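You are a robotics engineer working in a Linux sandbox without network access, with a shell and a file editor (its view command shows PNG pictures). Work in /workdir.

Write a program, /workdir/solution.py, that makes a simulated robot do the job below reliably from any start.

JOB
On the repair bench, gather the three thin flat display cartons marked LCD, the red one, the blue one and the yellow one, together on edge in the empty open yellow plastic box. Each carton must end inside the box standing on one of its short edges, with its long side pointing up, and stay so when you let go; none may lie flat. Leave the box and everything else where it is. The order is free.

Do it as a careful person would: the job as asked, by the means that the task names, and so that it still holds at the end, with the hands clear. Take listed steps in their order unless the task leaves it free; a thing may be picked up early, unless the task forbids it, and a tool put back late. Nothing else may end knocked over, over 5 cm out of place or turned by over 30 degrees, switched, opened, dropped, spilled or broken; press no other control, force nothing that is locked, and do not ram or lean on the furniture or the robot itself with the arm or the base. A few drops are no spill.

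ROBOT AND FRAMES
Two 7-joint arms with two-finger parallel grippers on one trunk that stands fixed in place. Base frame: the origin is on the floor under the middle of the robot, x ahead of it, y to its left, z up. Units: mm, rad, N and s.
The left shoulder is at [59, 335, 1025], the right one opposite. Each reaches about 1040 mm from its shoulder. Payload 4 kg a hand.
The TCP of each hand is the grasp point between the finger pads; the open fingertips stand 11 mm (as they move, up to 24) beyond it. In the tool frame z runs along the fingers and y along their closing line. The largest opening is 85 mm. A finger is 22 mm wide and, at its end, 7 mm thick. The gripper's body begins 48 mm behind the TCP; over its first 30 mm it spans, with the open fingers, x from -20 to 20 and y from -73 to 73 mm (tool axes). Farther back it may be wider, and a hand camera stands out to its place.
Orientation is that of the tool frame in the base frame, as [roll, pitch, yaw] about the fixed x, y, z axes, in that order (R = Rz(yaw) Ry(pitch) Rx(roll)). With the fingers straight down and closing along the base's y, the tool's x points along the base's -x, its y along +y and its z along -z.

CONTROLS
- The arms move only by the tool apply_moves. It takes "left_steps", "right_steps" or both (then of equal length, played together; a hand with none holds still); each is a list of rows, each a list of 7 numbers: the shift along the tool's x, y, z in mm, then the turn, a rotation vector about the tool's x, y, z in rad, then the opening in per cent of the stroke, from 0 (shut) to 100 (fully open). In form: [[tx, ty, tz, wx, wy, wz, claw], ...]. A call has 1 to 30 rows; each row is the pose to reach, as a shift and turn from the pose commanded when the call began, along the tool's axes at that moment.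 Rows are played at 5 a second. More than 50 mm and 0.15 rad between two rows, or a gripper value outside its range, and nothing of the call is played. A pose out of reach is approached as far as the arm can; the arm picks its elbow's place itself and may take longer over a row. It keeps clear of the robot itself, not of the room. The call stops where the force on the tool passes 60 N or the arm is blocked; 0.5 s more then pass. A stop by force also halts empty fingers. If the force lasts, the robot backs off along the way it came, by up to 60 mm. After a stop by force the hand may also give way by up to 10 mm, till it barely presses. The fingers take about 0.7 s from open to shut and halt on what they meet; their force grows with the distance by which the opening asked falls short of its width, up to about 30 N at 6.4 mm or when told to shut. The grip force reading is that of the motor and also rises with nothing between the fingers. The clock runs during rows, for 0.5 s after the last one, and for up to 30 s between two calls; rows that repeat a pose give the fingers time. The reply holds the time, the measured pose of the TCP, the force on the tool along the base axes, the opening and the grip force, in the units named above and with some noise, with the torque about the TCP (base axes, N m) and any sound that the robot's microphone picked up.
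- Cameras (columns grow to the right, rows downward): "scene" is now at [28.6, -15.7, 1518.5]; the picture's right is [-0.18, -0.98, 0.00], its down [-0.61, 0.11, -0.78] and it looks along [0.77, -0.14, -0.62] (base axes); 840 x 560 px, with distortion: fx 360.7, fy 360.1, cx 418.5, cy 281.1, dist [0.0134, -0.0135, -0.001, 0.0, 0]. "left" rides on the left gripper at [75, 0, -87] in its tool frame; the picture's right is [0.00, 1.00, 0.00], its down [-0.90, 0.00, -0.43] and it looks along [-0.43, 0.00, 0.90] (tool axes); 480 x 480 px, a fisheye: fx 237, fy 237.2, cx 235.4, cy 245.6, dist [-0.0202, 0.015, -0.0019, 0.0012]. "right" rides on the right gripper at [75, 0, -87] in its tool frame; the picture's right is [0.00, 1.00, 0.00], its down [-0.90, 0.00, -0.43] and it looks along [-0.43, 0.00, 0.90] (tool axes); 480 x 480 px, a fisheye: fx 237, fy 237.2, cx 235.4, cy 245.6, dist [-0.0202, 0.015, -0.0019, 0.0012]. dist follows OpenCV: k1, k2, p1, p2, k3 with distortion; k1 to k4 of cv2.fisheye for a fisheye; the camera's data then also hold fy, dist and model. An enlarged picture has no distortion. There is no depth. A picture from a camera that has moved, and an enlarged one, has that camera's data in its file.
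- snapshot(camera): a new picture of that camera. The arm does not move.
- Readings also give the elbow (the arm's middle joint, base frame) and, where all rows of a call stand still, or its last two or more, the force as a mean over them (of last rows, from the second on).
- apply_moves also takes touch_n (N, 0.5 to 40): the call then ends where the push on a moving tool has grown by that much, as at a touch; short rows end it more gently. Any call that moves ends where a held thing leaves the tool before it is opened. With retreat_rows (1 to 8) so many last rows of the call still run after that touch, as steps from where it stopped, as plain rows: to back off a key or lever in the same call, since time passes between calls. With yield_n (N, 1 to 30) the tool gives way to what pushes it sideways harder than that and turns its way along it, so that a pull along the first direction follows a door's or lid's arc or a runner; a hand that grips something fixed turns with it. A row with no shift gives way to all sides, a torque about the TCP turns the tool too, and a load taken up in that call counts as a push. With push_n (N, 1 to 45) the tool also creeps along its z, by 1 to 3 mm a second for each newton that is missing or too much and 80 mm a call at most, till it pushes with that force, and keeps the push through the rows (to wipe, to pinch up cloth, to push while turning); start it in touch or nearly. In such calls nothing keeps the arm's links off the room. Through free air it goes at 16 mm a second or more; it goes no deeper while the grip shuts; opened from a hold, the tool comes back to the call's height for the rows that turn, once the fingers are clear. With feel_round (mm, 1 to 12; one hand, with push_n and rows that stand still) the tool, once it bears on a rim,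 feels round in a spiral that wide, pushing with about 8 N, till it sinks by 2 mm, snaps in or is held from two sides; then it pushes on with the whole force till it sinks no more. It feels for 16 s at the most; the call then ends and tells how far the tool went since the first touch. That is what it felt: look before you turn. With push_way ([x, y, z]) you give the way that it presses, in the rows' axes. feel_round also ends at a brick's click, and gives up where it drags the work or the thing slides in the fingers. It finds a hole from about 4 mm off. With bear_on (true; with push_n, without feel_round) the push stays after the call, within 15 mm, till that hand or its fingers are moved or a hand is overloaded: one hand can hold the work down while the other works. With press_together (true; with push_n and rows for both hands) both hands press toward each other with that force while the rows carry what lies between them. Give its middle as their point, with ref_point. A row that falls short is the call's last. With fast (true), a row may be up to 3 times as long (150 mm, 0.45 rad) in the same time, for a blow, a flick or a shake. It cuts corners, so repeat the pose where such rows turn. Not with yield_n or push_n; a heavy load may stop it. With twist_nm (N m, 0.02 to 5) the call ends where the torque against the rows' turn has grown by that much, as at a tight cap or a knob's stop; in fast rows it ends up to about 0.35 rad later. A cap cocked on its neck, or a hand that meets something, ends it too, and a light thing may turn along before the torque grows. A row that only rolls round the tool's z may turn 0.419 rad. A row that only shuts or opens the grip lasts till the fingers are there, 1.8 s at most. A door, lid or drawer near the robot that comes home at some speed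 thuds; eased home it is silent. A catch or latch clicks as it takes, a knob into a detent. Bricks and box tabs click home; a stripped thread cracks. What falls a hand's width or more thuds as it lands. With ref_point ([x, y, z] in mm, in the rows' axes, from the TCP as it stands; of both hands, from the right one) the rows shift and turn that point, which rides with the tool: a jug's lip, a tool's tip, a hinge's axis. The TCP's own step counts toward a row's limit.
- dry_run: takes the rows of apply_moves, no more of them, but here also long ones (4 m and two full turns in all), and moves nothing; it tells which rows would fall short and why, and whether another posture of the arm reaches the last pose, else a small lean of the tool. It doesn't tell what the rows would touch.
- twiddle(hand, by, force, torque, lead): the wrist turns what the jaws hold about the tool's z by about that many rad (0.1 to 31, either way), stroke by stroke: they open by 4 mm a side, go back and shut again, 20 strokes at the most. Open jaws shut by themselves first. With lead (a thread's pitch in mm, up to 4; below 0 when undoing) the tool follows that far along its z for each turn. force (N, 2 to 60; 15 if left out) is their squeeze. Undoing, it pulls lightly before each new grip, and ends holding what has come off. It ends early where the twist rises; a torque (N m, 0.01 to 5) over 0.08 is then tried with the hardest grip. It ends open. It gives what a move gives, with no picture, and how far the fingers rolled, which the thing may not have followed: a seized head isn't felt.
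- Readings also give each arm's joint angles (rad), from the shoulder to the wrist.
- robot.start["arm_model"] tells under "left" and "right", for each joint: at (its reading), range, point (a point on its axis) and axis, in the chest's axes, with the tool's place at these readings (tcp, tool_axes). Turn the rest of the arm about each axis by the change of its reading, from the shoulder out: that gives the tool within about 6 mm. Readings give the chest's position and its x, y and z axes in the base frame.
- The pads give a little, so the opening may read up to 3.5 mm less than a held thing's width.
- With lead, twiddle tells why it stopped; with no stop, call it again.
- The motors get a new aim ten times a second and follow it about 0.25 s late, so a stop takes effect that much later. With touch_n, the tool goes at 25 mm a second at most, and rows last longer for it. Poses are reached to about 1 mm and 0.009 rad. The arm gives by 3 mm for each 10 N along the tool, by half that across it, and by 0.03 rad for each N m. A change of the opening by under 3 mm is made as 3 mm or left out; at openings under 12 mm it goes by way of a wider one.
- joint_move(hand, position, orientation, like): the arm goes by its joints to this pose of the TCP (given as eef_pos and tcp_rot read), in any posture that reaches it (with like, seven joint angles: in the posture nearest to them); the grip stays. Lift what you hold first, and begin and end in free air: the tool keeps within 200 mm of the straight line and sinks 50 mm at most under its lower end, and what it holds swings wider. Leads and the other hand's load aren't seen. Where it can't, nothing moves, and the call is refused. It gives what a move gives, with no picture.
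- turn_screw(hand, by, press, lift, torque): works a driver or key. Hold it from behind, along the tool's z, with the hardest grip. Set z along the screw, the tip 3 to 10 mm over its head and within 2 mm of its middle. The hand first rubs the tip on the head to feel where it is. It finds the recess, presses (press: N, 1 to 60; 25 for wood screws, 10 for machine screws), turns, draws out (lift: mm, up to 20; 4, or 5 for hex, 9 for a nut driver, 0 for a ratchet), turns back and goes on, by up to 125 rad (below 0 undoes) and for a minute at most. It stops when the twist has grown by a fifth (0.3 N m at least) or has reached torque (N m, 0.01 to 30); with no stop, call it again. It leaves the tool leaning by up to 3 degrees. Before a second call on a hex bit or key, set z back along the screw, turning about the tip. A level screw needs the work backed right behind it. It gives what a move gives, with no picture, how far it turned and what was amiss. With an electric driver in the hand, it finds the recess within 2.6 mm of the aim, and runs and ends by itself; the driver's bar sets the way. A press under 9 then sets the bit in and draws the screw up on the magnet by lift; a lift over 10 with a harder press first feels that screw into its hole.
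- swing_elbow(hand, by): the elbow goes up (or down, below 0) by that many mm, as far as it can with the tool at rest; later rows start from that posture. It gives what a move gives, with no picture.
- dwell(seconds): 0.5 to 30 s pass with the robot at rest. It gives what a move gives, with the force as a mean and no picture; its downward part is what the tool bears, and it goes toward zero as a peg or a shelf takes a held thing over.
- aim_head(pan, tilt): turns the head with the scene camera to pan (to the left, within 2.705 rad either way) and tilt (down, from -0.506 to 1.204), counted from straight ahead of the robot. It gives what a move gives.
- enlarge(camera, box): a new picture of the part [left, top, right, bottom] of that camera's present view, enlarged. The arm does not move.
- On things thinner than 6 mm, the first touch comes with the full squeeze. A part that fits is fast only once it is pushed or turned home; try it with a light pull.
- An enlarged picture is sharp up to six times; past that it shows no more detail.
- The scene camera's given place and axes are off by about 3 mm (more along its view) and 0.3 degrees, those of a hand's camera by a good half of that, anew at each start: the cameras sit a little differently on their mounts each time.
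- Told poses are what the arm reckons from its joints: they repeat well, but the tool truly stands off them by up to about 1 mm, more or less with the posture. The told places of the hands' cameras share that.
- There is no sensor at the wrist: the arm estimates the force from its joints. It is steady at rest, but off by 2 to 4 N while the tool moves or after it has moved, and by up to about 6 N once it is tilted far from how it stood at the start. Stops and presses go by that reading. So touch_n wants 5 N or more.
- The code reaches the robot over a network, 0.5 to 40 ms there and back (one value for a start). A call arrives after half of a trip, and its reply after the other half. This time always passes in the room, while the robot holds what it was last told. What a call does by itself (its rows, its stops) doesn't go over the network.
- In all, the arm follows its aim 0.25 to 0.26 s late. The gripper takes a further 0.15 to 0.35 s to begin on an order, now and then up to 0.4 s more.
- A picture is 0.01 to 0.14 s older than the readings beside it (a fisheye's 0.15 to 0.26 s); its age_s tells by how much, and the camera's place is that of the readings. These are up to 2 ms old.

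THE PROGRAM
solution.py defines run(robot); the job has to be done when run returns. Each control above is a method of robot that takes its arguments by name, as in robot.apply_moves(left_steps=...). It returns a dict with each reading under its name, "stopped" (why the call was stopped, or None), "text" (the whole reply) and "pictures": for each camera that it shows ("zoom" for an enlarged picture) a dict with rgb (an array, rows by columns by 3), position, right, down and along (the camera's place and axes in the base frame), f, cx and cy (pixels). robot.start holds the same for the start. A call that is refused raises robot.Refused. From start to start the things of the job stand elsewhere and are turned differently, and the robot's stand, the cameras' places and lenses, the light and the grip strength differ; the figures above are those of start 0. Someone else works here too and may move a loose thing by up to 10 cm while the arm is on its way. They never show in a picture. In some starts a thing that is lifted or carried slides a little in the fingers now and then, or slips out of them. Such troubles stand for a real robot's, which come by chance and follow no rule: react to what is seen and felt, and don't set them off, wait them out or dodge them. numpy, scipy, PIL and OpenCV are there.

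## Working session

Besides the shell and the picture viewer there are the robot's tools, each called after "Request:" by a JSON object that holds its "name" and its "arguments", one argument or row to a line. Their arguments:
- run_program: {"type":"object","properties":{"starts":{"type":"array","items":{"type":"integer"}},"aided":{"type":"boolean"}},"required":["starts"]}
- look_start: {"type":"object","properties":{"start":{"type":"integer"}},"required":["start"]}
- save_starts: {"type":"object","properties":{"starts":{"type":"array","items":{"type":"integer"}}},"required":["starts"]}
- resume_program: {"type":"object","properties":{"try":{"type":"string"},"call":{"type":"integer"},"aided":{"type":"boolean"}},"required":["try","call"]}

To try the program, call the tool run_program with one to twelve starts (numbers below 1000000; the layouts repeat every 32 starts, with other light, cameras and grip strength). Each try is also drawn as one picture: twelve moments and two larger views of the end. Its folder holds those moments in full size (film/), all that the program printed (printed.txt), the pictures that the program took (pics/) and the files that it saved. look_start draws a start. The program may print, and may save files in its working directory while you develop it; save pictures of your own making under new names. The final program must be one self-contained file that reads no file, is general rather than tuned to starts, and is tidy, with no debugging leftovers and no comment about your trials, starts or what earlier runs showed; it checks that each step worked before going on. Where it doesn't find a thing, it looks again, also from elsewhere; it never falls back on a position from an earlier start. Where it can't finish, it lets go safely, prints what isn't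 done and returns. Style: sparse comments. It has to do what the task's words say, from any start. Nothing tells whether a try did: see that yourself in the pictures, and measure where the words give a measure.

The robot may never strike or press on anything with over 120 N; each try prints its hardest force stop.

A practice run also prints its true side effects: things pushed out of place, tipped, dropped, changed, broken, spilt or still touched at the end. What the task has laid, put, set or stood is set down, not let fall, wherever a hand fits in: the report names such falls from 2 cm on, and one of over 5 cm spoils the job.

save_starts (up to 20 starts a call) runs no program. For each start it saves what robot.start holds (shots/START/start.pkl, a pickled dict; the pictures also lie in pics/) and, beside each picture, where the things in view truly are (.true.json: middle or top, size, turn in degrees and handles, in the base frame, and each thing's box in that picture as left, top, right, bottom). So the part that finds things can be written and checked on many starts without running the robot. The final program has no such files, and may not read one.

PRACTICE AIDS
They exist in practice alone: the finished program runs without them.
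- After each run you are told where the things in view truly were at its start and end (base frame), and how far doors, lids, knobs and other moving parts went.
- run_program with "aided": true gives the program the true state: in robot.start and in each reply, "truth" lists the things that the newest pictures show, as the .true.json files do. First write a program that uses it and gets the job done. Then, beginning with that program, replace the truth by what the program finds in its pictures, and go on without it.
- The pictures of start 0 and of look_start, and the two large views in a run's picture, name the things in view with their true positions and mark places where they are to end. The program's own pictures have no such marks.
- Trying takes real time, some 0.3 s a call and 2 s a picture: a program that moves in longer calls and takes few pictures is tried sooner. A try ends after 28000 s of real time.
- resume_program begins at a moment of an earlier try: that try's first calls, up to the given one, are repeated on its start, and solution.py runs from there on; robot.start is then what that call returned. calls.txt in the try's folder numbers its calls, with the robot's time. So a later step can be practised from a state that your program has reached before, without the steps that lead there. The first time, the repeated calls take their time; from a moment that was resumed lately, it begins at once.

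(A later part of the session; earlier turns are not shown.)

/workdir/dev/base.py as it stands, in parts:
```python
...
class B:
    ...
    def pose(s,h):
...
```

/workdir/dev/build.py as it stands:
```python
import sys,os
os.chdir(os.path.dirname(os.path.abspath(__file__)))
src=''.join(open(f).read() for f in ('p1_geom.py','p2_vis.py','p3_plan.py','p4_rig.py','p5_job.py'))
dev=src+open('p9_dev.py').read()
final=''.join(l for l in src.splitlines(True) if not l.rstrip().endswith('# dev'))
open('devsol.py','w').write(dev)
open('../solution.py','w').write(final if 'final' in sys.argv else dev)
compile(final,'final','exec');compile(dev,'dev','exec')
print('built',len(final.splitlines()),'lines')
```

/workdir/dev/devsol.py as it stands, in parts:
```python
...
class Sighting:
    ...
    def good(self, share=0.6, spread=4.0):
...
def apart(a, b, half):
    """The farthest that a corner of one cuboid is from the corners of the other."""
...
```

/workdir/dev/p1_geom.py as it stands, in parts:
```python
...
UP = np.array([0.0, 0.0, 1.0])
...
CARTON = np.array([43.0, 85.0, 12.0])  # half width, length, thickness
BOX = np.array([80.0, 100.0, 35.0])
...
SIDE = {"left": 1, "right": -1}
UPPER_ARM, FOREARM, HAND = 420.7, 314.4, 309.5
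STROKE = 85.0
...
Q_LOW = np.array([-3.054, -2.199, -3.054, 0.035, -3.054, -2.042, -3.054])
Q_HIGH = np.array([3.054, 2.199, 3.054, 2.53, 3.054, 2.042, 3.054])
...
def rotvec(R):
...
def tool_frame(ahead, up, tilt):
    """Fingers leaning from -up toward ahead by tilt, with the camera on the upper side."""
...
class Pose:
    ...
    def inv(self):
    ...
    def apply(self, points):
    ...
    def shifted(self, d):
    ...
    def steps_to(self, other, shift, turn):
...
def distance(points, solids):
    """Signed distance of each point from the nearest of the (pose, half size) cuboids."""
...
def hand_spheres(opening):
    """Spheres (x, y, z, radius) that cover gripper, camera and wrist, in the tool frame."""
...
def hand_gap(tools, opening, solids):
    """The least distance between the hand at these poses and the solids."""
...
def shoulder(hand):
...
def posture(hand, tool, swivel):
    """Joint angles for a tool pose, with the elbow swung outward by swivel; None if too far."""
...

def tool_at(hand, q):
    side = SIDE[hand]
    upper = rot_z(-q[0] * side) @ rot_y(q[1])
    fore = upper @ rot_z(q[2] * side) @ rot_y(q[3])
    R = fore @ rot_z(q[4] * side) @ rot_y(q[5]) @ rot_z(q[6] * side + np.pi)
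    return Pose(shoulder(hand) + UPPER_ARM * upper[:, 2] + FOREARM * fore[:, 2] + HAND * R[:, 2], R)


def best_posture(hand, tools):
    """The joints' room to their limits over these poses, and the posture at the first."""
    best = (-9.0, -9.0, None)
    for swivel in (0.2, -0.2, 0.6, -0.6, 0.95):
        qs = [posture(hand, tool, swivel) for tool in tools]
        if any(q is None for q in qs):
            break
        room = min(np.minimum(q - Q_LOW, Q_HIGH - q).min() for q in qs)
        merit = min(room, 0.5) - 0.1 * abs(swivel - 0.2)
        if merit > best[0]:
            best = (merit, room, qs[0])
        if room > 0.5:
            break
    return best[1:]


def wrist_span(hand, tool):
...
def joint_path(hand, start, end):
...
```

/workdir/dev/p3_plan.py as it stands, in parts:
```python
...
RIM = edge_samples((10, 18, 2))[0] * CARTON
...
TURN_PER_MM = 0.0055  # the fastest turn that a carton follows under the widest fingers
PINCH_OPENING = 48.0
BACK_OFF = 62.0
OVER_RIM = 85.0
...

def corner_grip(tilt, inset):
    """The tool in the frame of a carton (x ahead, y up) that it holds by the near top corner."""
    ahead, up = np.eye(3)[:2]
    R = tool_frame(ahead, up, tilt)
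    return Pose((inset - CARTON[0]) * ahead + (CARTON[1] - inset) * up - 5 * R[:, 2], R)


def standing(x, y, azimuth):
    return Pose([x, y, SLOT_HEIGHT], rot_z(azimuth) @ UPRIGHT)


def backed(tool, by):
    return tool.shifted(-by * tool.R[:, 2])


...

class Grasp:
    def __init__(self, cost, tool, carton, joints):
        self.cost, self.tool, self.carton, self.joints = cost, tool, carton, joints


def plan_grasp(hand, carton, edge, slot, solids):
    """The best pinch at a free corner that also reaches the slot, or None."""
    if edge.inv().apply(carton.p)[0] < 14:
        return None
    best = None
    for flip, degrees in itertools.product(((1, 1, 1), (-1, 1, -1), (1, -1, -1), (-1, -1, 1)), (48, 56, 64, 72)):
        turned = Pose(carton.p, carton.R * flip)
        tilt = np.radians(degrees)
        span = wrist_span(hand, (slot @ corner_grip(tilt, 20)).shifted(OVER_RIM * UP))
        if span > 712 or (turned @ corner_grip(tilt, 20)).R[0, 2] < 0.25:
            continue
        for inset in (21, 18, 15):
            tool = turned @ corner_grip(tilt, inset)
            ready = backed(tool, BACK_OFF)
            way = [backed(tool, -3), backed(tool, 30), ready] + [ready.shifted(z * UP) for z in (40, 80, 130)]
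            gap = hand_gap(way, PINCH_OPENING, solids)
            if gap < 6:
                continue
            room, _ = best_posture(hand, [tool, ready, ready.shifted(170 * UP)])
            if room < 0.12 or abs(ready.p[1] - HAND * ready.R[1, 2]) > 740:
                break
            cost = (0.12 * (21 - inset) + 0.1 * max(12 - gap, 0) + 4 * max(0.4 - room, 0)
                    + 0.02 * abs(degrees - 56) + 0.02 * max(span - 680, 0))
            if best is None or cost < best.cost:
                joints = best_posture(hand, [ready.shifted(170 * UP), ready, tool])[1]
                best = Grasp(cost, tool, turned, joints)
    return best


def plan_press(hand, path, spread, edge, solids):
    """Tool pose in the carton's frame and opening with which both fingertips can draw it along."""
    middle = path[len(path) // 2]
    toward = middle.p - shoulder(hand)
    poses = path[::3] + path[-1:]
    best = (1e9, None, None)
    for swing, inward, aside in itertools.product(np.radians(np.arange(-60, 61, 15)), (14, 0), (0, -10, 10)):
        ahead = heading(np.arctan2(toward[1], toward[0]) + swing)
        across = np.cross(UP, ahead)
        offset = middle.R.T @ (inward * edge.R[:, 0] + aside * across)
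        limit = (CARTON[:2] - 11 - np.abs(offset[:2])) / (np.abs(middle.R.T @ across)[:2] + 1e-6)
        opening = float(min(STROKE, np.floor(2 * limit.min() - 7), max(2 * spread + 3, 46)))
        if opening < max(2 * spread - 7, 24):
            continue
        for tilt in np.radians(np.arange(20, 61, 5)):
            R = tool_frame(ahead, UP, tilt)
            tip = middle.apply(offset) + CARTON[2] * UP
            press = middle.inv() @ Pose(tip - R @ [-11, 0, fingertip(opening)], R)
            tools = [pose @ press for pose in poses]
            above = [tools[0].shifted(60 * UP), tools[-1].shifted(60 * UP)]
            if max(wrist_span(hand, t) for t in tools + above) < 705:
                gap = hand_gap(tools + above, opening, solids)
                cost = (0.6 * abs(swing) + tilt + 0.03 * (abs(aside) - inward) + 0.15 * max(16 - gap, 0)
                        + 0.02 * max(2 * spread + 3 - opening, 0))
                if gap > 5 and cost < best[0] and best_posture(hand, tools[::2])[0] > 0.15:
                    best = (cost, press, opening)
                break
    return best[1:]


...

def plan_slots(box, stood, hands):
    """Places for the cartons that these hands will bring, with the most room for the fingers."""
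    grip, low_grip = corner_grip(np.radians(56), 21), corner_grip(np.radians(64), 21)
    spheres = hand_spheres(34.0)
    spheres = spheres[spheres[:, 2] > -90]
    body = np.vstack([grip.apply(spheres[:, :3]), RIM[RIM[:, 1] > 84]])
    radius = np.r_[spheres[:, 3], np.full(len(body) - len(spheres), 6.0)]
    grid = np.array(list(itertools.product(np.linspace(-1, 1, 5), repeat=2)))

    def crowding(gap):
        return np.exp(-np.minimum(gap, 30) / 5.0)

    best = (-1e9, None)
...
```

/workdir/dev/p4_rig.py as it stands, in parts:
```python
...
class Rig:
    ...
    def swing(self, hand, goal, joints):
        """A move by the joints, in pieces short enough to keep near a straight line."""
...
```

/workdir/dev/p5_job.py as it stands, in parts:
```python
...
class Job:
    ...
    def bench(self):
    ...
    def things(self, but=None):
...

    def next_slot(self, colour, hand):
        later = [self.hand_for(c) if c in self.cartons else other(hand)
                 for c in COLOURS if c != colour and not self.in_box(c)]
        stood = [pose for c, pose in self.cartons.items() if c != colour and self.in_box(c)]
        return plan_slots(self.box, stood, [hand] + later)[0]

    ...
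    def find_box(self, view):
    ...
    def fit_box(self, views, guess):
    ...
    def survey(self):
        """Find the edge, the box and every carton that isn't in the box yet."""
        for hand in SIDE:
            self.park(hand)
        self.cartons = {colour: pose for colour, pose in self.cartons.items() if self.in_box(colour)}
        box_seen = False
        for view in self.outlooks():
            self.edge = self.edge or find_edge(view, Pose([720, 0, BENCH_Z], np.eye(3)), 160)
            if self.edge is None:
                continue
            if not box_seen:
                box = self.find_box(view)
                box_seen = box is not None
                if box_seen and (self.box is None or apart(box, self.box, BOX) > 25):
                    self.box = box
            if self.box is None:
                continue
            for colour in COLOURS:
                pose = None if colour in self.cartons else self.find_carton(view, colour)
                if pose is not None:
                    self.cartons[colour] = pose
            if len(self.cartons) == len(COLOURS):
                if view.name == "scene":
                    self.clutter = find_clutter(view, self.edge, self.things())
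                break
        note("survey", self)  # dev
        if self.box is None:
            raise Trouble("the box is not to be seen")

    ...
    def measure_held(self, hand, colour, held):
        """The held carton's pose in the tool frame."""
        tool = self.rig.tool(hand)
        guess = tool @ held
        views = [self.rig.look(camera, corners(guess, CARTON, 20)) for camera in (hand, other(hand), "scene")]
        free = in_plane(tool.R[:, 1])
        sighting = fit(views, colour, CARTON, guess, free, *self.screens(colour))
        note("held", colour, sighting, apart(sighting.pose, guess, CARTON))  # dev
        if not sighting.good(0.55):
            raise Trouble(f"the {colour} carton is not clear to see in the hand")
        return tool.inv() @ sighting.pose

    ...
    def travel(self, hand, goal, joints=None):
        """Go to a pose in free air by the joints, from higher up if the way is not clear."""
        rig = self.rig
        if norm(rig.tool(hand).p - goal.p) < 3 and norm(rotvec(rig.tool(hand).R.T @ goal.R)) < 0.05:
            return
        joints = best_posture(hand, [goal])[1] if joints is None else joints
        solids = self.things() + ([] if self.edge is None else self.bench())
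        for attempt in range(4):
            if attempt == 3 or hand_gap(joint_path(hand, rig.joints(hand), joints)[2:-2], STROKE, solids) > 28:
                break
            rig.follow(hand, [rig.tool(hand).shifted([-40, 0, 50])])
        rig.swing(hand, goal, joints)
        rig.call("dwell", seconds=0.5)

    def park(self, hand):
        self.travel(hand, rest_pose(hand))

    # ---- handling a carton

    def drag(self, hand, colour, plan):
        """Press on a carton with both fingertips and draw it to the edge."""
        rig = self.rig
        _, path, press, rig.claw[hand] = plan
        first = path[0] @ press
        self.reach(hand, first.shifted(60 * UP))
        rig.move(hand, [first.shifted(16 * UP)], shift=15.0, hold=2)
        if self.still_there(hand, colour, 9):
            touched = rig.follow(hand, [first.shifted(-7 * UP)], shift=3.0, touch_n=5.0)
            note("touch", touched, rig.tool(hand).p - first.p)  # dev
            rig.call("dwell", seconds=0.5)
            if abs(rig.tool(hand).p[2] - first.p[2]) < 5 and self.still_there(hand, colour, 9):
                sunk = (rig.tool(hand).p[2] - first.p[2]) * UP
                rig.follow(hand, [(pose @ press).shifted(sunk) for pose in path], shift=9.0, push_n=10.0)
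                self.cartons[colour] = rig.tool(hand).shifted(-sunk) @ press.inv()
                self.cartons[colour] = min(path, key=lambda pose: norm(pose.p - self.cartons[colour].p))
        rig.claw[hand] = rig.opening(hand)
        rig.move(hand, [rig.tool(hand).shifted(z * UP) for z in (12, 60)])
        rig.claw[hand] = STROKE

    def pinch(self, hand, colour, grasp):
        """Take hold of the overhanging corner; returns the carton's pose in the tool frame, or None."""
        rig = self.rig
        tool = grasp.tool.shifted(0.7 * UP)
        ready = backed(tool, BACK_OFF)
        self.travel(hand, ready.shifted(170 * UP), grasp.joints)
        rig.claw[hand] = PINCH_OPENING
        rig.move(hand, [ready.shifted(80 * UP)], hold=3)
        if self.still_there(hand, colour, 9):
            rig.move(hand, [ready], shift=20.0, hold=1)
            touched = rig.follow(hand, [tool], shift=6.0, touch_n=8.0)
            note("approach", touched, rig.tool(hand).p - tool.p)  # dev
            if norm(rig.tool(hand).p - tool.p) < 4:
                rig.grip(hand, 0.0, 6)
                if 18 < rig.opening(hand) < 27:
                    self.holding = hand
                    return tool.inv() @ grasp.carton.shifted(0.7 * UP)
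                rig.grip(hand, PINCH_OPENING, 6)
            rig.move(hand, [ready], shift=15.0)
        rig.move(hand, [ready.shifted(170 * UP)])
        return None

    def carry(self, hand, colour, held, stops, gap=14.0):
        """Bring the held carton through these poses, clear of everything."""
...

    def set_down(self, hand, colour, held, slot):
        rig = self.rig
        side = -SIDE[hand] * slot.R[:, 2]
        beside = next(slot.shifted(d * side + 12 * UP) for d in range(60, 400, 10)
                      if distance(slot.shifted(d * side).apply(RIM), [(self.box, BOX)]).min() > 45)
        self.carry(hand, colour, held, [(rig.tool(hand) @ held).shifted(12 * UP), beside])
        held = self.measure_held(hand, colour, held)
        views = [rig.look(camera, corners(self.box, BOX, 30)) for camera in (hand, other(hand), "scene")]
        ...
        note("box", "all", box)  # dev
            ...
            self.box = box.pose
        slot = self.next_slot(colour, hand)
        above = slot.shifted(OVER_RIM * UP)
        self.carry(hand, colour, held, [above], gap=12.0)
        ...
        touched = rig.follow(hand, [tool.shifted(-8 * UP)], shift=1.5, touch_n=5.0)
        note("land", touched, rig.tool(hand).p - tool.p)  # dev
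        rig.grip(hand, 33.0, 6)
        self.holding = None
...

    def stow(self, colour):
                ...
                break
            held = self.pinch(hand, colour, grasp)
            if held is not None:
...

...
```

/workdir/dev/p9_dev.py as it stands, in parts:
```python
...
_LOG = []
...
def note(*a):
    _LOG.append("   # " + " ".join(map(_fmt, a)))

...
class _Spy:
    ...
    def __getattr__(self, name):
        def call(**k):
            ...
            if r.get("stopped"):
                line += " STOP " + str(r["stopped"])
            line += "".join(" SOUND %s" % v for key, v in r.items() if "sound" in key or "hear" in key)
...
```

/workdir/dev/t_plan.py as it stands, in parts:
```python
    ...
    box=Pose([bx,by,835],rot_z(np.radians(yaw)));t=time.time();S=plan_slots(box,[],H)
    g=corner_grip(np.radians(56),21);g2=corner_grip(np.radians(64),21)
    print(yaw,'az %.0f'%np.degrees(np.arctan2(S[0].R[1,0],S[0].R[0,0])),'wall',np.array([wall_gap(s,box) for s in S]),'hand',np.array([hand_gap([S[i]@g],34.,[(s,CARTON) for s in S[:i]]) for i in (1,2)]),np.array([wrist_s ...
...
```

```bash
cd /workdir/dev; python3 - <<'E'
import re
def sub(f,a,b,n=1):
    s=open(f).read();assert s.count(a)>=1,(f,a);open(f,'w').write(s.replace(a,b) if n==0 else s.replace(a,b,n))
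def between(f,a,b,new):
    s=open(f).read();i=s.index(a);j=s.index(b,i) if b else len(s);open(f,'w').write(s[:i]+new+s[j:])
between('p1_geom.py','def tool_at','def best_posture','''def flipped(q):
    """The other wrist posture that gives the same tool pose."""
    return np.r_[q[:4], q[4] - np.pi * np.sign(q[4]), -q[5], q[6] - np.pi * np.sign(q[6])]


def chain(hand, q):
    """The tool's pose at these joint angles, and each joint's axis and place."""
    side = SIDE[hand]
    R, p, axes, places = np.eye(3), shoulder(hand), [], []
    for i, (sense, link) in enumerate(zip((-side, 1, side, 1, side, 1, side), (0, 0, UPPER_ARM, 0, FOREARM, 0, HAND))):
        R = R @ (rot_y if i % 2 else rot_z)(sense * q[i])
        axes.append(sense * R[:, 1 if i % 2 else 2])
        places.append(p)
        p = p + link * R[:, 2]
    return Pose(p, R * [-1, -1, 1]), np.array(axes), np.array(places)


def tool_at(hand, q):
    return chain(hand, q)[0]


def track(hand, q, tools):
    """The postures that the arm takes along these tool poses, moving its joints least."""
    postures = [q]
    for goal in tools:
        for _ in range(2):
            tool, axes, places = chain(hand, q)
            J = np.hstack([np.cross(axes, tool.p - places) / 1000, axes]).T
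            miss = np.r_[(goal.p - tool.p) / 1000, rotvec(goal.R @ tool.R.T)]
            q = q + J.T @ np.linalg.solve(J @ J.T + 1e-5 * np.eye(6), miss)
        postures.append(q)
    return np.array(postures)


def joint_room(q):
    return np.minimum(q - Q_LOW, Q_HIGH - q).min()


''')
sub('p1_geom.py',"room = min(np.minimum(q - Q_LOW, Q_HIGH - q).min() for q in qs)","room = joint_room(np.array(qs))")
between('p3_plan.py','def corner_grip','def standing','''def corner_grip(tilt, inset):
    """The tool in the frame of a carton (x ahead, y up) that it holds by the near top corner."""
    ahead, up = np.eye(3)[:2]
    R = tool_frame(ahead, up, tilt)
    return Pose((inset[0] - CARTON[0]) * ahead + (CARTON[1] - inset[1]) * up - 5 * R[:, 2], R)


''')
between('p3_plan.py','def standing','def backed','')
between('p3_plan.py','class Grasp:','def plan_press','''class Grasp:
    def __init__(self, cost, carton, grip):
        self.cost, self.carton, self.grip, self.tool = cost, carton, grip, carton @ grip


def plan_grasp(hand, carton, edge, slot, solids):
    """The best pinch at a free corner that also reaches the slot, or None."""
    if edge.inv().apply(carton.p)[0] < 14:
        return None
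    neighbours = [(pose, half) for pose, half in solids if half is CARTON]
    best = None
    for flip, degrees in itertools.product(((1, 1, 1), (-1, 1, -1), (1, -1, -1), (-1, -1, 1)), (48, 56, 64, 72)):
        turned = Pose(carton.p, carton.R * flip)
        tilt = np.radians(degrees)
        grip = corner_grip(tilt, INSETS[1])
        span = wrist_span(hand, (slot @ grip).shifted(OVER_RIM * UP))
        if span > 712 or (turned @ grip).R[0, 2] < 0.25:
            continue
        for inset in INSETS:
            grip = corner_grip(tilt, inset)
            tool = turned @ grip
            ready = backed(tool, BACK_OFF)
            way = [backed(tool, -3), backed(tool, 30), ready] + [ready.shifted(z * UP) for z in (40, 80, 130)]
            gap = hand_gap(way, PINCH_OPENING, solids)
            if gap < 5:
                continue
            room, _ = best_posture(hand, [tool, ready, ready.shifted(170 * UP)])
            if room < 0.12 or abs(ready.p[1] - HAND * ready.R[1, 2]) > 740:
                break
            cost = (0.07 * (INSETS[0][1] - inset[1]) + 0.06 * max(10 - gap, 0) + 4 * max(0.4 - room, 0)
                    + 0.02 * abs(degrees - 56) + 0.02 * max(span - 680, 0)
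                    + 0.12 * max(12 - hand_gap([slot @ grip], RELEASE_OPENING, neighbours), 0))
            if best is None or cost < best.cost:
                best = Grasp(cost, turned, grip)
            if gap > 10:
                break
    return best


def plan_posture(hand, start, stops):
    """The posture at start from which the arm follows the stops most easily, and its merit."""
    way = [start]
    for stop in stops:
        way += way[-1].steps_to(stop, 40, 0.12)
    best = (-1e9, None)
    for swivel in (0.2, -0.2, 0.6, -0.6):
        q = posture(hand, start, swivel)
        for first in () if q is None else (q, flipped(q)):
            qs = track(hand, first, way)
            rates = np.abs(np.diff(qs, axis=0)).max(1)
            merit = min(joint_room(qs), 0.45) - 0.5 * rates.max() - 0.02 * rates.sum() - 0.08 * abs(swivel - 0.2)
            if merit > best[0]:
                best = (merit, first)
    return best


''')
sub('p3_plan.py',"PINCH_OPENING = 48.0\n","PINCH_OPENING, RELEASE_OPENING = 48.0, 33.0\nINSETS = ((21, 35), (21, 30), (20, 24), (17, 18))  # of the pads' middle from a carton's corner\n")
sub('p3_plan.py',"def plan_slots(box, stood, hands):","def plan_slots(box, stood, hands, grip=None):")
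sub('p3_plan.py',"""    grip, low_grip = corner_grip(np.radians(56), 21), corner_grip(np.radians(64), 21)
    spheres = hand_spheres(34.0)
""","""    low_grip = grip or corner_grip(np.radians(64), INSETS[1])
    grip = grip or corner_grip(np.radians(56), INSETS[1])
    spheres = hand_spheres(RELEASE_OPENING)
""")
sub('p5_job.py',"def next_slot(self, colour, hand):","def next_slot(self, colour, hand, grip=None):")
sub('p5_job.py',"[hand] + later)[0]","[hand] + later, grip)[0]")
sub('p5_job.py',"""        slot = self.next_slot(colour, hand)
        above""","""        slot = self.next_slot(colour, hand, held.inv())
        above""")
sub('p5_job.py',"rig.grip(hand, 33.0, 6)","rig.grip(hand, RELEASE_OPENING, 6)")
sub('p5_job.py',"""                box = self.find_box(view)
                box_seen = box is not None
                if box_seen and (self.box is None or apart(box, self.box, BOX) > 25):
                    self.box = box
""","""                box_seen = self.box is not None and self.fit_box([view], self.box).good(0.6, 8.0)
            if not box_seen:
                box = self.find_box(view)
                box_seen, self.box = box is not None, box or self.box
""")
between('p5_job.py','        solids = self.things() + ([] if','    def park','''        solids = self.things() + ([] if self.edge is None else self.bench())
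        start = rig.joints(hand)
        wanted = min(60.0, hand_gap([rig.tool(hand), goal], STROKE, solids) - 4)
        for lift in np.arange(0, 0.7, 0.1):
            middle = (start + joints) / 2 - lift * np.eye(7)[1]
            if hand_gap(joint_path(hand, start, middle) + joint_path(hand, middle, joints), STROKE, solids) > wanted:
                break
        note("travel", lift, wanted)  # dev
        if lift > 0:
            rig.swing(hand, tool_at(hand, middle), middle)
        rig.swing(hand, goal, joints)
        rig.call("dwell", seconds=0.5)

''')
sub('p5_job.py',"def pinch(self, hand, colour, grasp):","def pinch(self, hand, colour, grasp, slot):")
sub('p5_job.py',"held = self.pinch(hand, colour, grasp)","held = self.pinch(hand, colour, grasp, slot)")
sub('p5_job.py',"""        self.travel(hand, ready.shifted(170 * UP), grasp.joints)
""","""        ends = [self.beside(hand, slot), slot.shifted(OVER_RIM * UP), slot]
        stops = [ready, tool, tool.shifted(70 * UP)] + [end @ grasp.grip for end in ends]
        merit, joints = plan_posture(hand, ready.shifted(170 * UP), stops)
        note("posture", merit, joints, grasp.grip.p, np.degrees(np.arccos(-grasp.grip.R[1, 2])))  # dev
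        self.travel(hand, ready.shifted(170 * UP), joints)
""")
between('p5_job.py','    def set_down','        held = self.measure_held','''    def beside(self, hand, slot):
        """A pose next to the box, on the hand's side, for a carton on its way to the slot."""
        side = -SIDE[hand] * slot.R[:, 2]
        return next(slot.shifted(d * side + 12 * UP) for d in range(60, 400, 10)
                    if distance(slot.shifted(d * side).apply(RIM), [(self.box, BOX)]).min() > 45)

    def set_down(self, hand, colour, held, slot):
        rig = self.rig
        self.carry(hand, colour, held, [(rig.tool(hand) @ held).shifted(12 * UP), self.beside(hand, slot)])
''')
sub('p5_job.py','''note("held", colour, sighting, apart(sighting.pose, guess, CARTON))''','''note("held", colour, sighting, "tcp in carton", (sighting.pose.inv() @ tool).p, "tilt", np.degrees(np.arccos(-(sighting.pose.inv() @ tool).R[1, 2])))''')
sub('p5_job.py','note("touch", touched,','note("touch", bool(touched),')
sub('p5_job.py','note("land", touched,','note("land", bool(touched),')
sub('p9_dev.py','''line += " STOP " + str(r["stopped"])''','''line += " STOP " + str(r["stopped"]).split("; the commanded")[0].replace("the force on the tool changed by as much as was asked", "touch")
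            line += "".join(" SHORT %s" % v for key, v in r.items() if "out of reach" in key)''')
sub('p9_dev.py','''    _LOG.append("   # "''','''    if any(isinstance(x, Sighting) and x.count == 0 for x in a):
        return
    _LOG.append("   # "''')
E
sed -i 's/corner_grip(np.radians(56),21)/corner_grip(np.radians(56),(21,35))/;s/corner_grip(np.radians(64),21)/corner_grip(np.radians(64),(21,30))/' t_plan.py; python3 t_plan.py 840 -70; python3 build.py
```

```text
0 az 0 wall [22. 19. 19.] hand [23. 23.] [646.2 586.2 519.3] 0.6s
15 az 10 wall [21.6 19.  19. ] hand [18.  17.4] [683.1 621.9 522.5] 0.6s
30 az 14 wall [14. 14. 14.] hand [16.4 16.9] [697.3 631.3 533.1] 0.6s
45 az -14 wall [19. 14. 10.] hand [22.3 13.2] [639.4 569.9 581.9] 0.6s
60 az -28 wall [31.8 19.  14. ] hand [18.2 25.6] [610.4 560.2 607.2] 0.6s
75 az -14 wall [33.9 19.  19. ] hand [17.4 17.5] [619.3 555.8 549.8] 0.6s
90 az 0 wall [36.5 19.  19. ] hand [16.2 16.2] [650.4 582.5 509.7] 0.6s
105 az 10 wall [31.6 14.  19. ] hand [24.7 16.6] [688.4 617.5 504.1] 0.6s
120 az -4 wall [19. 10. 14.] hand [ 9.9 22.9] [661.2 614.1 530.9] 0.6s
135 az -28 wall [14. 14. 14.] hand [15.9 15.8] [606.3 593.6 607. ] 0.6s
150 az -28 wall [21.8 19.  19. ] hand [20.8 20.6] [600.7 582.4 602.5] 0.6s
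165 az -14 wall [21.9 19.  19. ] hand [22.2 21.8] [612.  569.7 548.5] 0.6s
built 1184 lines
```

Request:
{"name": "run_program", "arguments": {
  "starts": [1,2,3,4,5,6,7,8],
  "aided": true
}}

```text
start 1: the program ran to its end; ended at 270 s after 144 calls; force stops 0; side effects: none; picture: runs/009_start1/film.png
truly, at the start (base frame, mm): display carton middle [780.0, 200.0, 812.0], turned -90.0 degrees; dead cell box top [762.0, 8.0, 804.0], turned -98.0 degrees; display carton middle [799.0, -277.0, 812.0], turned 39.0 degrees; display carton middle [839.0, 344.0, 812.0], turned 57.0 degrees; used-battery box middle [762.0, 8.0, 835.0], turned -98.0 degrees
truly, at the end (base frame, mm): display carton middle [778.0, 7.0, 889.0], turned 173.0 degrees; dead cell box top [762.0, 8.0, 804.0], turned -98.0 degrees; display carton middle [717.0, -36.0, 889.0], turned -6.0 degrees; display carton middle [737.0, 60.0, 889.0], turned -7.0 degrees
truly, parts that move: tool drawer slides from 0 (shut) to 340 (open) mm: 0 at the start, 0 to 0 on the way, 0 at the end; left cupboard door turns from 0 (shut) to 100 (open) degrees: 0 at the start, 0 to 0 on the way, 0 at the end; tare key slides from 0 (shut) to 2 (open) mm: -0 at the start, -0 to -0 on the way, -0 at the end; display drawer slides from 0 (shut) to 340 (open) mm: 0 at the start, 0 to 0 on the way, 0 at the end
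calls 144 real 227 s

start 2: the program ran to its end; ended at 126 s after 65 calls; force stops 0; side effects: display box is still touched; picture: runs/009_start2/film.png
truly, at the start (base frame, mm): display carton middle [789.0, 157.0, 812.0], turned -97.0 degrees; dead cell box top [864.0, -77.0, 804.0], turned -115.0 degrees; display carton middle [806.0, -421.0, 812.0], turned 30.0 degrees; display carton middle [856.0, 328.0, 812.0], turned 19.0 degrees
truly, at the end (base frame, mm): display carton middle [880.0, -83.0, 889.0], turned 155.0 degrees; dead cell box top [864.0, -77.0, 804.0], turned -115.0 degrees; display carton middle [725.0, -464.0, 812.0], turned 51.0 degrees; display carton middle [856.0, 328.0, 812.0], turned 19.0 degrees; silver phone middle [1090.0, -405.0, 804.0], turned -87.0 degrees; blue cleaning cloth middle [1094.0, -518.0, 801.0], its own corners [[1024.0, -464.0, 802.0], [1023.0, -562.0, 801.0], [1162.0, -570.0, 801.0], [1162.0, -472.0, 801.0]], 100% lying open; replacement display middle [1090.0, -315.0, 801.0], turned -90.0 degrees; new white battery middle [1050.0, -220.0, 806.0], turned -90.0 degrees; used-battery box middle [864.0, -77.0, 835.0], turned -115.0 degrees; right cupboard door middle [730.0, -575.0, 414.0], turned to 0.0 degrees (shut 0.0, open 100.0)
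truly, parts that move: tool drawer slides from 0 (shut) to 340 (open) mm: 0 at the start, 0 to 0 on the way, 0 at the end; tare key slides from 0 (shut) to 2 (open) mm: -0 at the start, -0 to -0 on the way, -0 at the end; right cupboard door turns from 0 (shut) to 100 (open) degrees: 0 at the start, 0 to 0 on the way, 0 at the end
 (12, 60)])
    ~~~~~~~~^^^^^^^^^^^^^^^^^^^^^^^^^^^^^^^^^^^^^^^^^^^^^^^^^^^^^^^^^^
  File "solution.py", line 820, in move
    stopped = self.follow(hand, poses, **options)
  File "solution.py", line 813, in follow
    stopped = self.call("apply_moves", **{f"{hand}_steps": np.array(rows).tolist()}, **options)["stopped"]
              ~~~~~~~~~^^^^^^^^^^^^^^^^^^^^^^^^^^^^^^^^^^^^^^^^^^^^^^^^^^^^^^^^^^^^^^^^^^^^^^^^
  File "solution.py", line 788, in call
    raise Trouble(f"{name} was refused: {why}")
<run_path>.Trouble: apply_moves was refused: 100.94117647058823 is not a number from 0 to 100

calls 65 real 105 s

start 3: the program ran to its end; ended at 140 s after 78 calls; force stops 0; side effects: none; picture: runs/009_start3/film.png
truly, at the start (base frame, mm): display carton middle [900.0, 182.0, 812.0], turned 168.0 degrees; dead cell box top [848.0, -93.0, 804.0], turned 96.0 degrees; display carton middle [775.0, -421.0, 812.0], turned 92.0 degrees; display carton middle [873.0, 415.0, 812.0], turned 105.0 degrees
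truly, at the end (base frame, mm): display carton middle [865.0, -90.0, 889.0], turned -173.0 degrees; dead cell box top [848.0, -93.0, 804.0], turned 96.0 degrees; display carton middle [726.0, -421.0, 812.0], turned 92.0 degrees; display carton middle [873.0, 415.0, 812.0], turned 105.0 degrees; used-battery box middle [848.0, -93.0, 835.0], turned 96.0 degrees; new white battery middle [1050.0, -270.0, 806.0], turned -90.0 degrees; silver phone middle [1090.0, -455.0, 804.0], turned -87.0 degrees; replacement display middle [1090.0, -365.0, 801.0], turned -90.0 degrees; blue cleaning cloth middle [1094.0, -568.0, 801.0], its own corners [[1024.0, -514.0, 802.0], [1023.0, -612.0, 801.0], [1162.0, -620.0, 801.0], [1162.0, -522.0, 801.0]], 100% lying open; full glue tube middle [1098.0, -205.0, 812.0], turned -90.0 degrees; long tweezers middle [1089.0, -153.0, 807.0], turned -88.0 degrees
truly, parts that move: tool drawer slides from 0 (shut) to 340 (open) mm: 0 at the start, 0 to 0 on the way, 0 at the end; tare key slides from 0 (shut) to 2 (open) mm: -0 at the start, -0 to -0 on the way, -0 at the end; left cupboard door turns from 0 (shut) to 100 (open) degrees: 0 at the start, 0 to 0 on the way, 0 at the end
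[colour].p - job.box.p)))
    ~~~~~~~~^^^^^^^^^^^^^^^^^^^^^^^^^^^^^^^^^^^^^^^^^^^^^^^^^^^^^^^^^^^^^^^^^^^^^^^
  File "solution.py", line 1179, in stow
    self.drag(hand, colour, plan)
    ~~~~~~~~~^^^^^^^^^^^^^^^^^^^^
  File "solution.py", line 1093, in drag
    rig.move(hand, [rig.tool(hand).shifted(z * UP) for z in (12, 60)])
    ~~~~~~~~^^^^^^^^^^^^^^^^^^^^^^^^^^^^^^^^^^^^^^^^^^^^^^^^^^^^^^^^^^
  File "solution.py", line 822, in move
    raise Trouble(f"the {hand} hand did not get through ({stopped or 'out of reach'})")
<run_path>.Trouble: the right hand did not get through (out of reach)

calls 78 real 115 s

start 4: the program ran to its end; ended at 260 s after 146 calls; force stops 0; side effects: none; picture: runs/009_start4/film.png
truly, at the start (base frame, mm): display carton middle [862.0, 158.0, 812.0], turned 1.0 degrees; dead cell box top [844.0, -48.0, 804.0], turned -76.0 degrees; display carton middle [809.0, -324.0, 812.0], turned -155.0 degrees; display carton middle [861.0, 382.0, 812.0], turned 59.0 degrees
truly, at the end (base frame, mm): display carton middle [870.0, -26.0, 889.0], turned 14.0 degrees; dead cell box top [844.0, -48.0, 804.0], turned -76.0 degrees; display carton middle [821.0, -99.0, 889.0], turned -166.0 degrees; display carton middle [727.0, 308.0, 812.0], turned 59.0 degrees; tool drawer middle [887.0, 511.0, 669.0], slid to 0.0 (shut 0.0, open 340.0); board brush middle [1070.0, 355.0, 807.0], turned -90.0 degrees; worn grey battery middle [1080.0, 410.0, 802.0], turned -82.0 degrees; red probe lead middle [948.0, 609.0, 802.0]; used-battery box middle [844.0, -48.0, 835.0], turned -76.0 degrees; black probe lead middle [976.0, 610.0, 802.0]; blue back cover middle [1095.0, 100.0, 805.0], turned -93.0 degrees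; iron cord middle [1157.0, 253.0, 807.0]; speaker cover middle [1029.0, -5.0, 809.0], turned -86.0 degrees
truly, parts that move: tool drawer slides from 0 (shut) to 340 (open) mm: 0 at the start, 0 to 0 on the way, 0 at the end; right cupboard door turns from 0 (shut) to 100 (open) degrees: 0 at the start, 0 to 0 on the way, 0 at the end; left cupboard door turns from 0 (shut) to 100 (open) degrees: 0 at the start, 0 to 0 on the way, 0 at the end; multimeter dial turns from 0 (shut) to 60 (open) degrees: 0 at the start, 0 to 0 on the way, 0 at the end; display drawer slides from 0 (shut) to 340 (open) mm: 0 at the start, 0 to 0 on the way, 0 at the end
s[colour].p - job.box.p)))
    ~~~~~~~~^^^^^^^^^^^^^^^^^^^^^^^^^^^^^^^^^^^^^^^^^^^^^^^^^^^^^^^^^^^^^^^^^^^^^^^
  File "solution.py", line 1179, in stow
    self.drag(hand, colour, plan)
    ~~~~~~~~~^^^^^^^^^^^^^^^^^^^^
  File "solution.py", line 1093, in drag
    rig.move(hand, [rig.tool(hand).shifted(z * UP) for z in (12, 60)])
    ~~~~~~~~^^^^^^^^^^^^^^^^^^^^^^^^^^^^^^^^^^^^^^^^^^^^^^^^^^^^^^^^^^
  File "solution.py", line 822, in move
    raise Trouble(f"the {hand} hand did not get through ({stopped or 'out of reach'})")
<run_path>.Trouble: the left hand did not get through (out of reach)

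calls 146 real 202 s

start 5: the program ran to its end; ended at 131 s after 64 calls; force stops 0; side effects: none; picture: runs/009_start5/film.png
truly, at the start (base frame, mm): display carton middle [940.0, 80.0, 812.0], turned -86.0 degrees; dead cell box top [866.0, -120.0, 804.0], turned 72.0 degrees; display carton middle [923.0, -349.0, 812.0], turned 49.0 degrees; display carton middle [816.0, 321.0, 812.0], turned 149.0 degrees; used-battery box middle [866.0, -120.0, 835.0], turned 72.0 degrees
truly, at the end (base frame, mm): display carton middle [885.0, -125.0, 889.0], turned -18.0 degrees; dead cell box top [866.0, -120.0, 804.0], turned 72.0 degrees; display carton middle [779.0, -370.0, 812.0], turned 56.0 degrees; display carton middle [816.0, 321.0, 812.0], turned 149.0 degrees; used-battery box middle [866.0, -120.0, 835.0], turned 72.0 degrees; new white battery middle [1100.0, -270.0, 806.0], turned -90.0 degrees; replacement display middle [1140.0, -365.0, 801.0], turned -90.0 degrees; silver phone middle [1140.0, -455.0, 804.0], turned -87.0 degrees; full glue tube middle [1148.0, -205.0, 812.0], turned -90.0 degrees; long tweezers middle [1139.0, -153.0, 807.0], turned -88.0 degrees; blue cleaning cloth middle [1144.0, -568.0, 801.0], its own corners [[1074.0, -514.0, 802.0], [1073.0, -612.0, 801.0], [1212.0, -620.0, 801.0], [1213.0, -522.0, 801.0]], 100% lying open; speaker cover middle [1079.0, -55.0, 809.0], turned -86.0 degrees; brass precision screwdriver middle [1135.0, -129.0, 809.0], turned -94.0 degrees
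truly, parts that move: tool drawer slides from 0 (shut) to 340 (open) mm: 0 at the start, 0 to 0 on the way, 0 at the end; left cupboard door turns from 0 (shut) to 100 (open) degrees: 0 at the start, 0 to 0 on the way, 0 at the end
[colour].p - job.box.p)))
    ~~~~~~~~^^^^^^^^^^^^^^^^^^^^^^^^^^^^^^^^^^^^^^^^^^^^^^^^^^^^^^^^^^^^^^^^^^^^^^^
  File "solution.py", line 1179, in stow
    self.drag(hand, colour, plan)
    ~~~~~~~~~^^^^^^^^^^^^^^^^^^^^
  File "solution.py", line 1093, in drag
    rig.move(hand, [rig.tool(hand).shifted(z * UP) for z in (12, 60)])
    ~~~~~~~~^^^^^^^^^^^^^^^^^^^^^^^^^^^^^^^^^^^^^^^^^^^^^^^^^^^^^^^^^^
  File "solution.py", line 822, in move
    raise Trouble(f"the {hand} hand did not get through ({stopped or 'out of reach'})")
<run_path>.Trouble: the right hand did not get through (out of reach)

calls 64 real 114 s

start 6: the program ran to its end; ended at 231 s after 124 calls; force stops 0; side effects: display box is still touched; picture: runs/009_start6/film.png
truly, at the start (base frame, mm): display carton middle [830.0, 150.0, 812.0], turned -90.0 degrees; dead cell box top [833.0, -51.0, 804.0], turned -153.0 degrees; display carton middle [849.0, -327.0, 812.0], turned -1.0 degrees; display carton middle [766.0, 340.0, 812.0], turned -20.0 degrees
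truly, at the end (base frame, mm): display carton middle [846.0, -46.0, 889.0], turned 17.0 degrees; dead cell box top [833.0, -51.0, 804.0], turned -153.0 degrees; display carton middle [849.0, -115.0, 889.0], turned 24.0 degrees; display carton middle [726.0, 447.0, 812.0], turned -49.0 degrees; tool drawer middle [887.0, 511.0, 669.0], slid to 0.0 (shut 0.0, open 340.0); red probe lead middle [948.0, 609.0, 802.0]; black probe lead middle [976.0, 610.0, 802.0]; worn grey battery middle [1080.0, 410.0, 802.0], turned -82.0 degrees; board brush middle [1070.0, 355.0, 807.0], turned -90.0 degrees; display drawer middle [887.0, 511.0, 498.0], slid to 0.0 (shut 0.0, open 340.0); red probe middle [1191.0, 545.0, 805.0], turned 90.0 degrees; iron cord middle [1157.0, 253.0, 807.0]
truly, parts that move: tool drawer slides from 0 (shut) to 340 (open) mm: 0 at the start, 0 to 0 on the way, 0 at the end; left cupboard door turns from 0 (shut) to 100 (open) degrees: 0 at the start, 0 to 0 on the way, 0 at the end; display drawer slides from 0 (shut) to 340 (open) mm: 0 at the start, 0 to 0 on the way, 0 at the end
 (12, 60)])
    ~~~~~~~~^^^^^^^^^^^^^^^^^^^^^^^^^^^^^^^^^^^^^^^^^^^^^^^^^^^^^^^^^^
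  File "solution.py", line 820, in move
    stopped = self.follow(hand, poses, **options)
  File "solution.py", line 813, in follow
    stopped = self.call("apply_moves", **{f"{hand}_steps": np.array(rows).tolist()}, **options)["stopped"]
              ~~~~~~~~~^^^^^^^^^^^^^^^^^^^^^^^^^^^^^^^^^^^^^^^^^^^^^^^^^^^^^^^^^^^^^^^^^^^^^^^^
  File "solution.py", line 788, in call
    raise Trouble(f"{name} was refused: {why}")
<run_path>.Trouble: apply_moves was refused: 101.17647058823529 is not a number from 0 to 100

calls 124 real 192 s

start 7: the program ran to its end; ended at 41 s after 19 calls; force stops 0; side effects: none; picture: runs/009_start7/film.png
truly, at the start (base frame, mm): display carton middle [898.0, 178.0, 812.0], turned -81.0 degrees; dead cell box top [833.0, -60.0, 804.0], turned -82.0 degrees; display carton middle [886.0, -333.0, 812.0], turned 170.0 degrees; display carton middle [799.0, 342.0, 812.0], turned 24.0 degrees; used-battery box middle [833.0, -60.0, 835.0], turned -82.0 degrees
truly, at the end (base frame, mm): display carton middle [729.0, 177.0, 812.0], turned -81.0 degrees; dead cell box top [833.0, -60.0, 804.0], turned -82.0 degrees; display carton middle [886.0, -333.0, 812.0], turned 170.0 degrees; display carton middle [799.0, 342.0, 812.0], turned 24.0 degrees; used-battery box middle [833.0, -60.0, 835.0], turned -82.0 degrees; speaker cover middle [1029.0, -5.0, 809.0], turned -86.0 degrees; blue back cover middle [1095.0, 100.0, 805.0], turned -93.0 degrees; phone battery middle [1076.0, 1.0, 809.0], turned -86.0 degrees; board brush middle [1070.0, 355.0, 807.0], turned -90.0 degrees; blue opened phone middle [1095.0, 0.0, 808.0], turned -86.0 degrees; worn grey battery middle [1080.0, 410.0, 802.0], turned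 -82.0 degrees; tool drawer middle [887.0, 511.0, 669.0], slid to 0.0 (shut 0.0, open 340.0); iron cord middle [1157.0, 253.0, 807.0]; long tweezers middle [1089.0, -103.0, 807.0], turned -88.0 degrees
truly, parts that move: tool drawer slides from 0 (shut) to 340 (open) mm: 0 at the start, 0 to 0 on the way, 0 at the end
s[colour].p - job.box.p)))
    ~~~~~~~~^^^^^^^^^^^^^^^^^^^^^^^^^^^^^^^^^^^^^^^^^^^^^^^^^^^^^^^^^^^^^^^^^^^^^^^
  File "solution.py", line 1179, in stow
    self.drag(hand, colour, plan)
    ~~~~~~~~~^^^^^^^^^^^^^^^^^^^^
  File "solution.py", line 1093, in drag
    rig.move(hand, [rig.tool(hand).shifted(z * UP) for z in (12, 60)])
    ~~~~~~~~^^^^^^^^^^^^^^^^^^^^^^^^^^^^^^^^^^^^^^^^^^^^^^^^^^^^^^^^^^
  File "solution.py", line 822, in move
    raise Trouble(f"the {hand} hand did not get through ({stopped or 'out of reach'})")
<run_path>.Trouble: the left hand did not get through (out of reach)

calls 19 real 35 s

start 8: the program ran to its end; ended at 284 s after 147 calls; force stops 0; side effects: none; picture: runs/009_start8/film.png
truly, at the start (base frame, mm): display carton middle [806.0, 173.0, 812.0], turned -87.0 degrees; dead cell box top [834.0, -68.0, 804.0], turned -23.0 degrees; display carton middle [882.0, -401.0, 812.0], turned -128.0 degrees; display carton middle [872.0, 343.0, 812.0], turned 84.0 degrees; used-battery box middle [834.0, -68.0, 835.0], turned -23.0 degrees
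truly, at the end (base frame, mm): display carton middle [844.0, -71.0, 889.0], turned -21.0 degrees; dead cell box top [834.0, -68.0, 804.0], turned -23.0 degrees; display carton middle [796.0, -117.0, 889.0], turned 159.0 degrees; display carton middle [846.0, -4.0, 889.0], turned -24.0 degrees
truly, parts that move: tool drawer slides from 0 (shut) to 340 (open) mm: 0 at the start, 0 to 0 on the way, 0 at the end; tare key slides from 0 (shut) to 2 (open) mm: -0 at the start, -0 to -0 on the way, -0 at the end; right cupboard door turns from 0 (shut) to 100 (open) degrees: 0 at the start, 0 to 0 on the way, 0 at the end; left cupboard door turns from 0 (shut) to 100 (open) degrees: 0 at the start, 0 to 0 on the way, 0 at the end; display drawer slides from 0 (shut) to 340 (open) mm: 0 at the start, 0 to 0 on the way, 0 at the end
calls 147 real 225 s
```

```bash
cd /workdir/runs; for s in 3 4 5 7 2 6; do echo == $s; grep -B0 -A4 "push_n" 009_start$s/log.txt | grep -v "^  File\|Traceback\|_run(\|~~" | tail -4 | cut -c1-330; done; echo; grep -h "push_n" 009_start*/log.txt | cut -c1-150
```

```text
== 3
77 apply_moves r9 push_n=10.0 t139 p[ 747.4 -421.5  847.6] F[5.9 1.8 9.7] op46.8 q[-0.3  0.9 -0.2  1.3  0.3  0.7 -0.2]
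      T C[731, -421, 812] y-88 t0
78 apply_moves r3 t140 p[ 741.9 -422.2  894.9] F[-0.9  2.2 -2.8] op46.4 q[-0.3  0.8 -0.2  1.2  0.3  0.8 -0.2]
      T C[726, -421, 812] y-88 t0
== 4
145 apply_moves l24 push_n=10.0 t258 p[742.3 309.2 847.7] F[8.2 0.9 8. ] op46.7 q[ 0.   0.8 -0.1  1.6  0.3  0.3 -0.3]
      T C[731, 309, 812] y59 t0
146 apply_moves l3 t260 p[737.8 308.1 896.5] F[ 1.5 -0.8 -2. ] op46.5 q[-0.   0.7 -0.1  1.5  0.3  0.4 -0.3]
      T C[727, 308, 812] y59 t0
== 5
63 apply_moves r23 push_n=10.0 t130 p[ 791.1 -365.9  846.9] F[ 4.6  2.2 10.1] op46.4 q[-0.2  0.8 -0.2  1.5  0.4  0.1 -0.2]
      T C[786, -369, 812] y56 t0
64 apply_moves r3 t131 p[ 785.8 -366.6  894.2] F[-0.8  0.6 -2. ] op46.4 q[-0.2  0.8 -0.2  1.5  0.3  0.2 -0.2]
      T C[779, -370, 812] y56 t0
== 7
18 apply_moves l26 push_n=10.0 t40 p[740.5 179.9 847.1] F[3.  0.3 9.3] op46.7 q[ 0.2  0.8 -0.   1.6  0.3  0.1 -0.3]
      T C[733, 177, 812] y-81 t0
19 apply_moves l3 t41 p[736.8 181.1 893.9] F[ 0.5 -1.2 -3.5] op46.4 q[ 0.2  0.7 -0.1  1.5  0.2  0.3 -0.2]
      T C[729, 177, 812] y-81 t0
== 2
--
64 apply_moves r15 push_n=10.0 t126 p[ 744.  -457.8  837.1] F[ 3.3  0.8 10.4] op85.8 q[-0.5  1.  -0.6  1.1  0.3  0.9  0.7]
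      T C[725, -464, 812] y51 t0
65 apply_moves REFUSED 100.94117647058823 is not a number from 0 to 100
== 6
--
123 apply_moves l18 push_n=10.0 t231 p[748.  439.2 837.6] F[ 0.7 -2.1  9.1] op86.0 q[-0.5  1.1 -0.6  1.   0.3  1.   0.8]
      T C[726, 447, 812] y-49 t0
124 apply_moves REFUSED 101.17647058823529 is not a number from 0 to 100

19 apply_moves l17 push_n=10.0 t40 p[695.8 197.1 846.5] F[ 5.1 -0.9  9.2] op46.8 q[ 0.1  0.8 -0.2  1.5  0.3  0.6 -0.2]
64 apply_moves r19 push_n=10.0 t125 p[ 694.9 -267.9  843.3] F[2.8 1.1 9.2] op67.2 q[-0.3  0.8 -0.5  1.4  0.4  0.6  0.3]
110 apply_moves l25 push_n=10.0 t212 p[692.3 322.9 846.7] F[ 1.3 -1.5  8.7] op46.8 q[-0.   0.7 -0.1  1.6  0.3  0.4 -0.3]
19 apply_moves l11 push_n=10.0 t38 p[745.  156.3 847.9] F[4.6 0.7 9.2] op46.6 q[ 0.1  0.9 -0.2  1.2  0.3  0.7 -0.2]
64 apply_moves r15 push_n=10.0 t126 p[ 744.  -457.8  837.1] F[ 3.3  0.8 10.4] op85.8 q[-0.5  1.  -0.6  1.1  0.3  0.9  0.7]
20 apply_moves l29 push_n=10.0 t42 p[740.1 105.4 847.7] F[1.3 0.8 9.5] op46.8 q[ 0.2  0.8 -0.2  1.5  0.3  0.2 -0.2]
31 apply_moves l5 push_n=10.0 t57 p[742.   91.3 849.1] F[-1.1  1.6 10.8] op37.4 q[ 0.2  0.9 -0.2  1.1  0.3  0.8 -0.2]
77 apply_moves r9 push_n=10.0 t139 p[ 747.4 -421.5  847.6] F[5.9 1.8 9.7] op46.8 q[-0.3  0.9 -0.2  1.3  0.3  0.7 -0.2]
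20 apply_moves l21 push_n=10.0 t40 p[745.7 152.8 839.6] F[ 4.8 -1.5  9.4] op81.7 q[ 0.4  0.9  0.2  1.4  0.2  0.4 -0.6]
51 apply_moves l12 push_n=10.0 t90 p[745.1 146.6 847.9] F[ 4.5 -2.2  8.9] op44.9 q[ 0.2  0.9 -0.2  1.2  0.3  0.7 -0.3]
99 apply_moves r21 push_n=10.0 t176 p[ 747.  -425.7  841.1] F[-0.3  0.8 10. ] op75.2 q[-0.5  1.  -0.6  1.1  0.3  0.8  0.6]
145 apply_moves l24 push_n=10.0 t258 p[742.3 309.2 847.7] F[8.2 0.9 8. ] op46.7 q[ 0.   0.8 -0.1  1.6  0.3  0.3 -0.3]
18 apply_moves l25 push_n=10.0 t41 p[782.5  82.2 845.5] F[ 2.1  1.3 10.1] op46.4 q[ 0.4  0.9  0.1  1.6  0.1 -0.2 -0.2]
63 apply_moves r23 push_n=10.0 t130 p[ 791.1 -365.9  846.9] F[ 4.6  2.2 10.1] op46.4 q[-0.2  0.8 -0.2  1.5  0.4  0.1 -0.2]
19 apply_moves l17 push_n=10.0 t40 p[743.7 169.  848.5] F[ 0.9 -0.1  9.4] op46.8 q[ 0.1  0.8 -0.2  1.3  0.3  0.5 -0.2]
65 apply_moves r22 push_n=10.0 t128 p[ 744.4 -256.9  841. ] F[0.9 1.2 9.9] op77.3 q[ 0.2  0.8  0.1  1.4  0.2  0.5 -0.6]
76 apply_moves r12 push_n=10.0 t143 p[ 744.3 -332.9  841.4] F[0.7 0.6 9.1] op74.5 q[ 0.   0.9 -0.   1.3  0.3  0.7 -0.6]
123 apply_moves l18 push_n=10.0 t231 p[748.  439.2 837.6] F[ 0.7 -2.1  9.1] op86.0 q[-0.5  1.1 -0.6  1.   0.3  1.   0.8]
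18 apply_moves l26 push_n=10.0 t40 p[740.5 179.9 847.1] F[3.  0.3 9.3] op46.7 q[ 0.2  0.8 -0.   1.6  0.3  0.1 -0.3]
20 apply_moves l13 push_n=10.0 t48 p[747.7 173.1 847.4] F[ 4.9 -0.5  9.8] op46.8 q[ 0.1  0.9 -0.2  1.2  0.3  0.7 -0.2]
65 apply_moves r24 push_n=10.0 t132 p[ 738.9 -416.4  847.6] F[2.1 1.6 8.7] op46.8 q[-0.3  0.8 -0.2  1.5  0.3  0.3 -0.1]
111 apply_moves l22 push_n=10.0 t218 p[742.4 344.3 847.6] F[ 6.  -1.   9.7] op46.8 q[-0.1  0.8 -0.1  1.6  0.3  0.3 -0.2]
```

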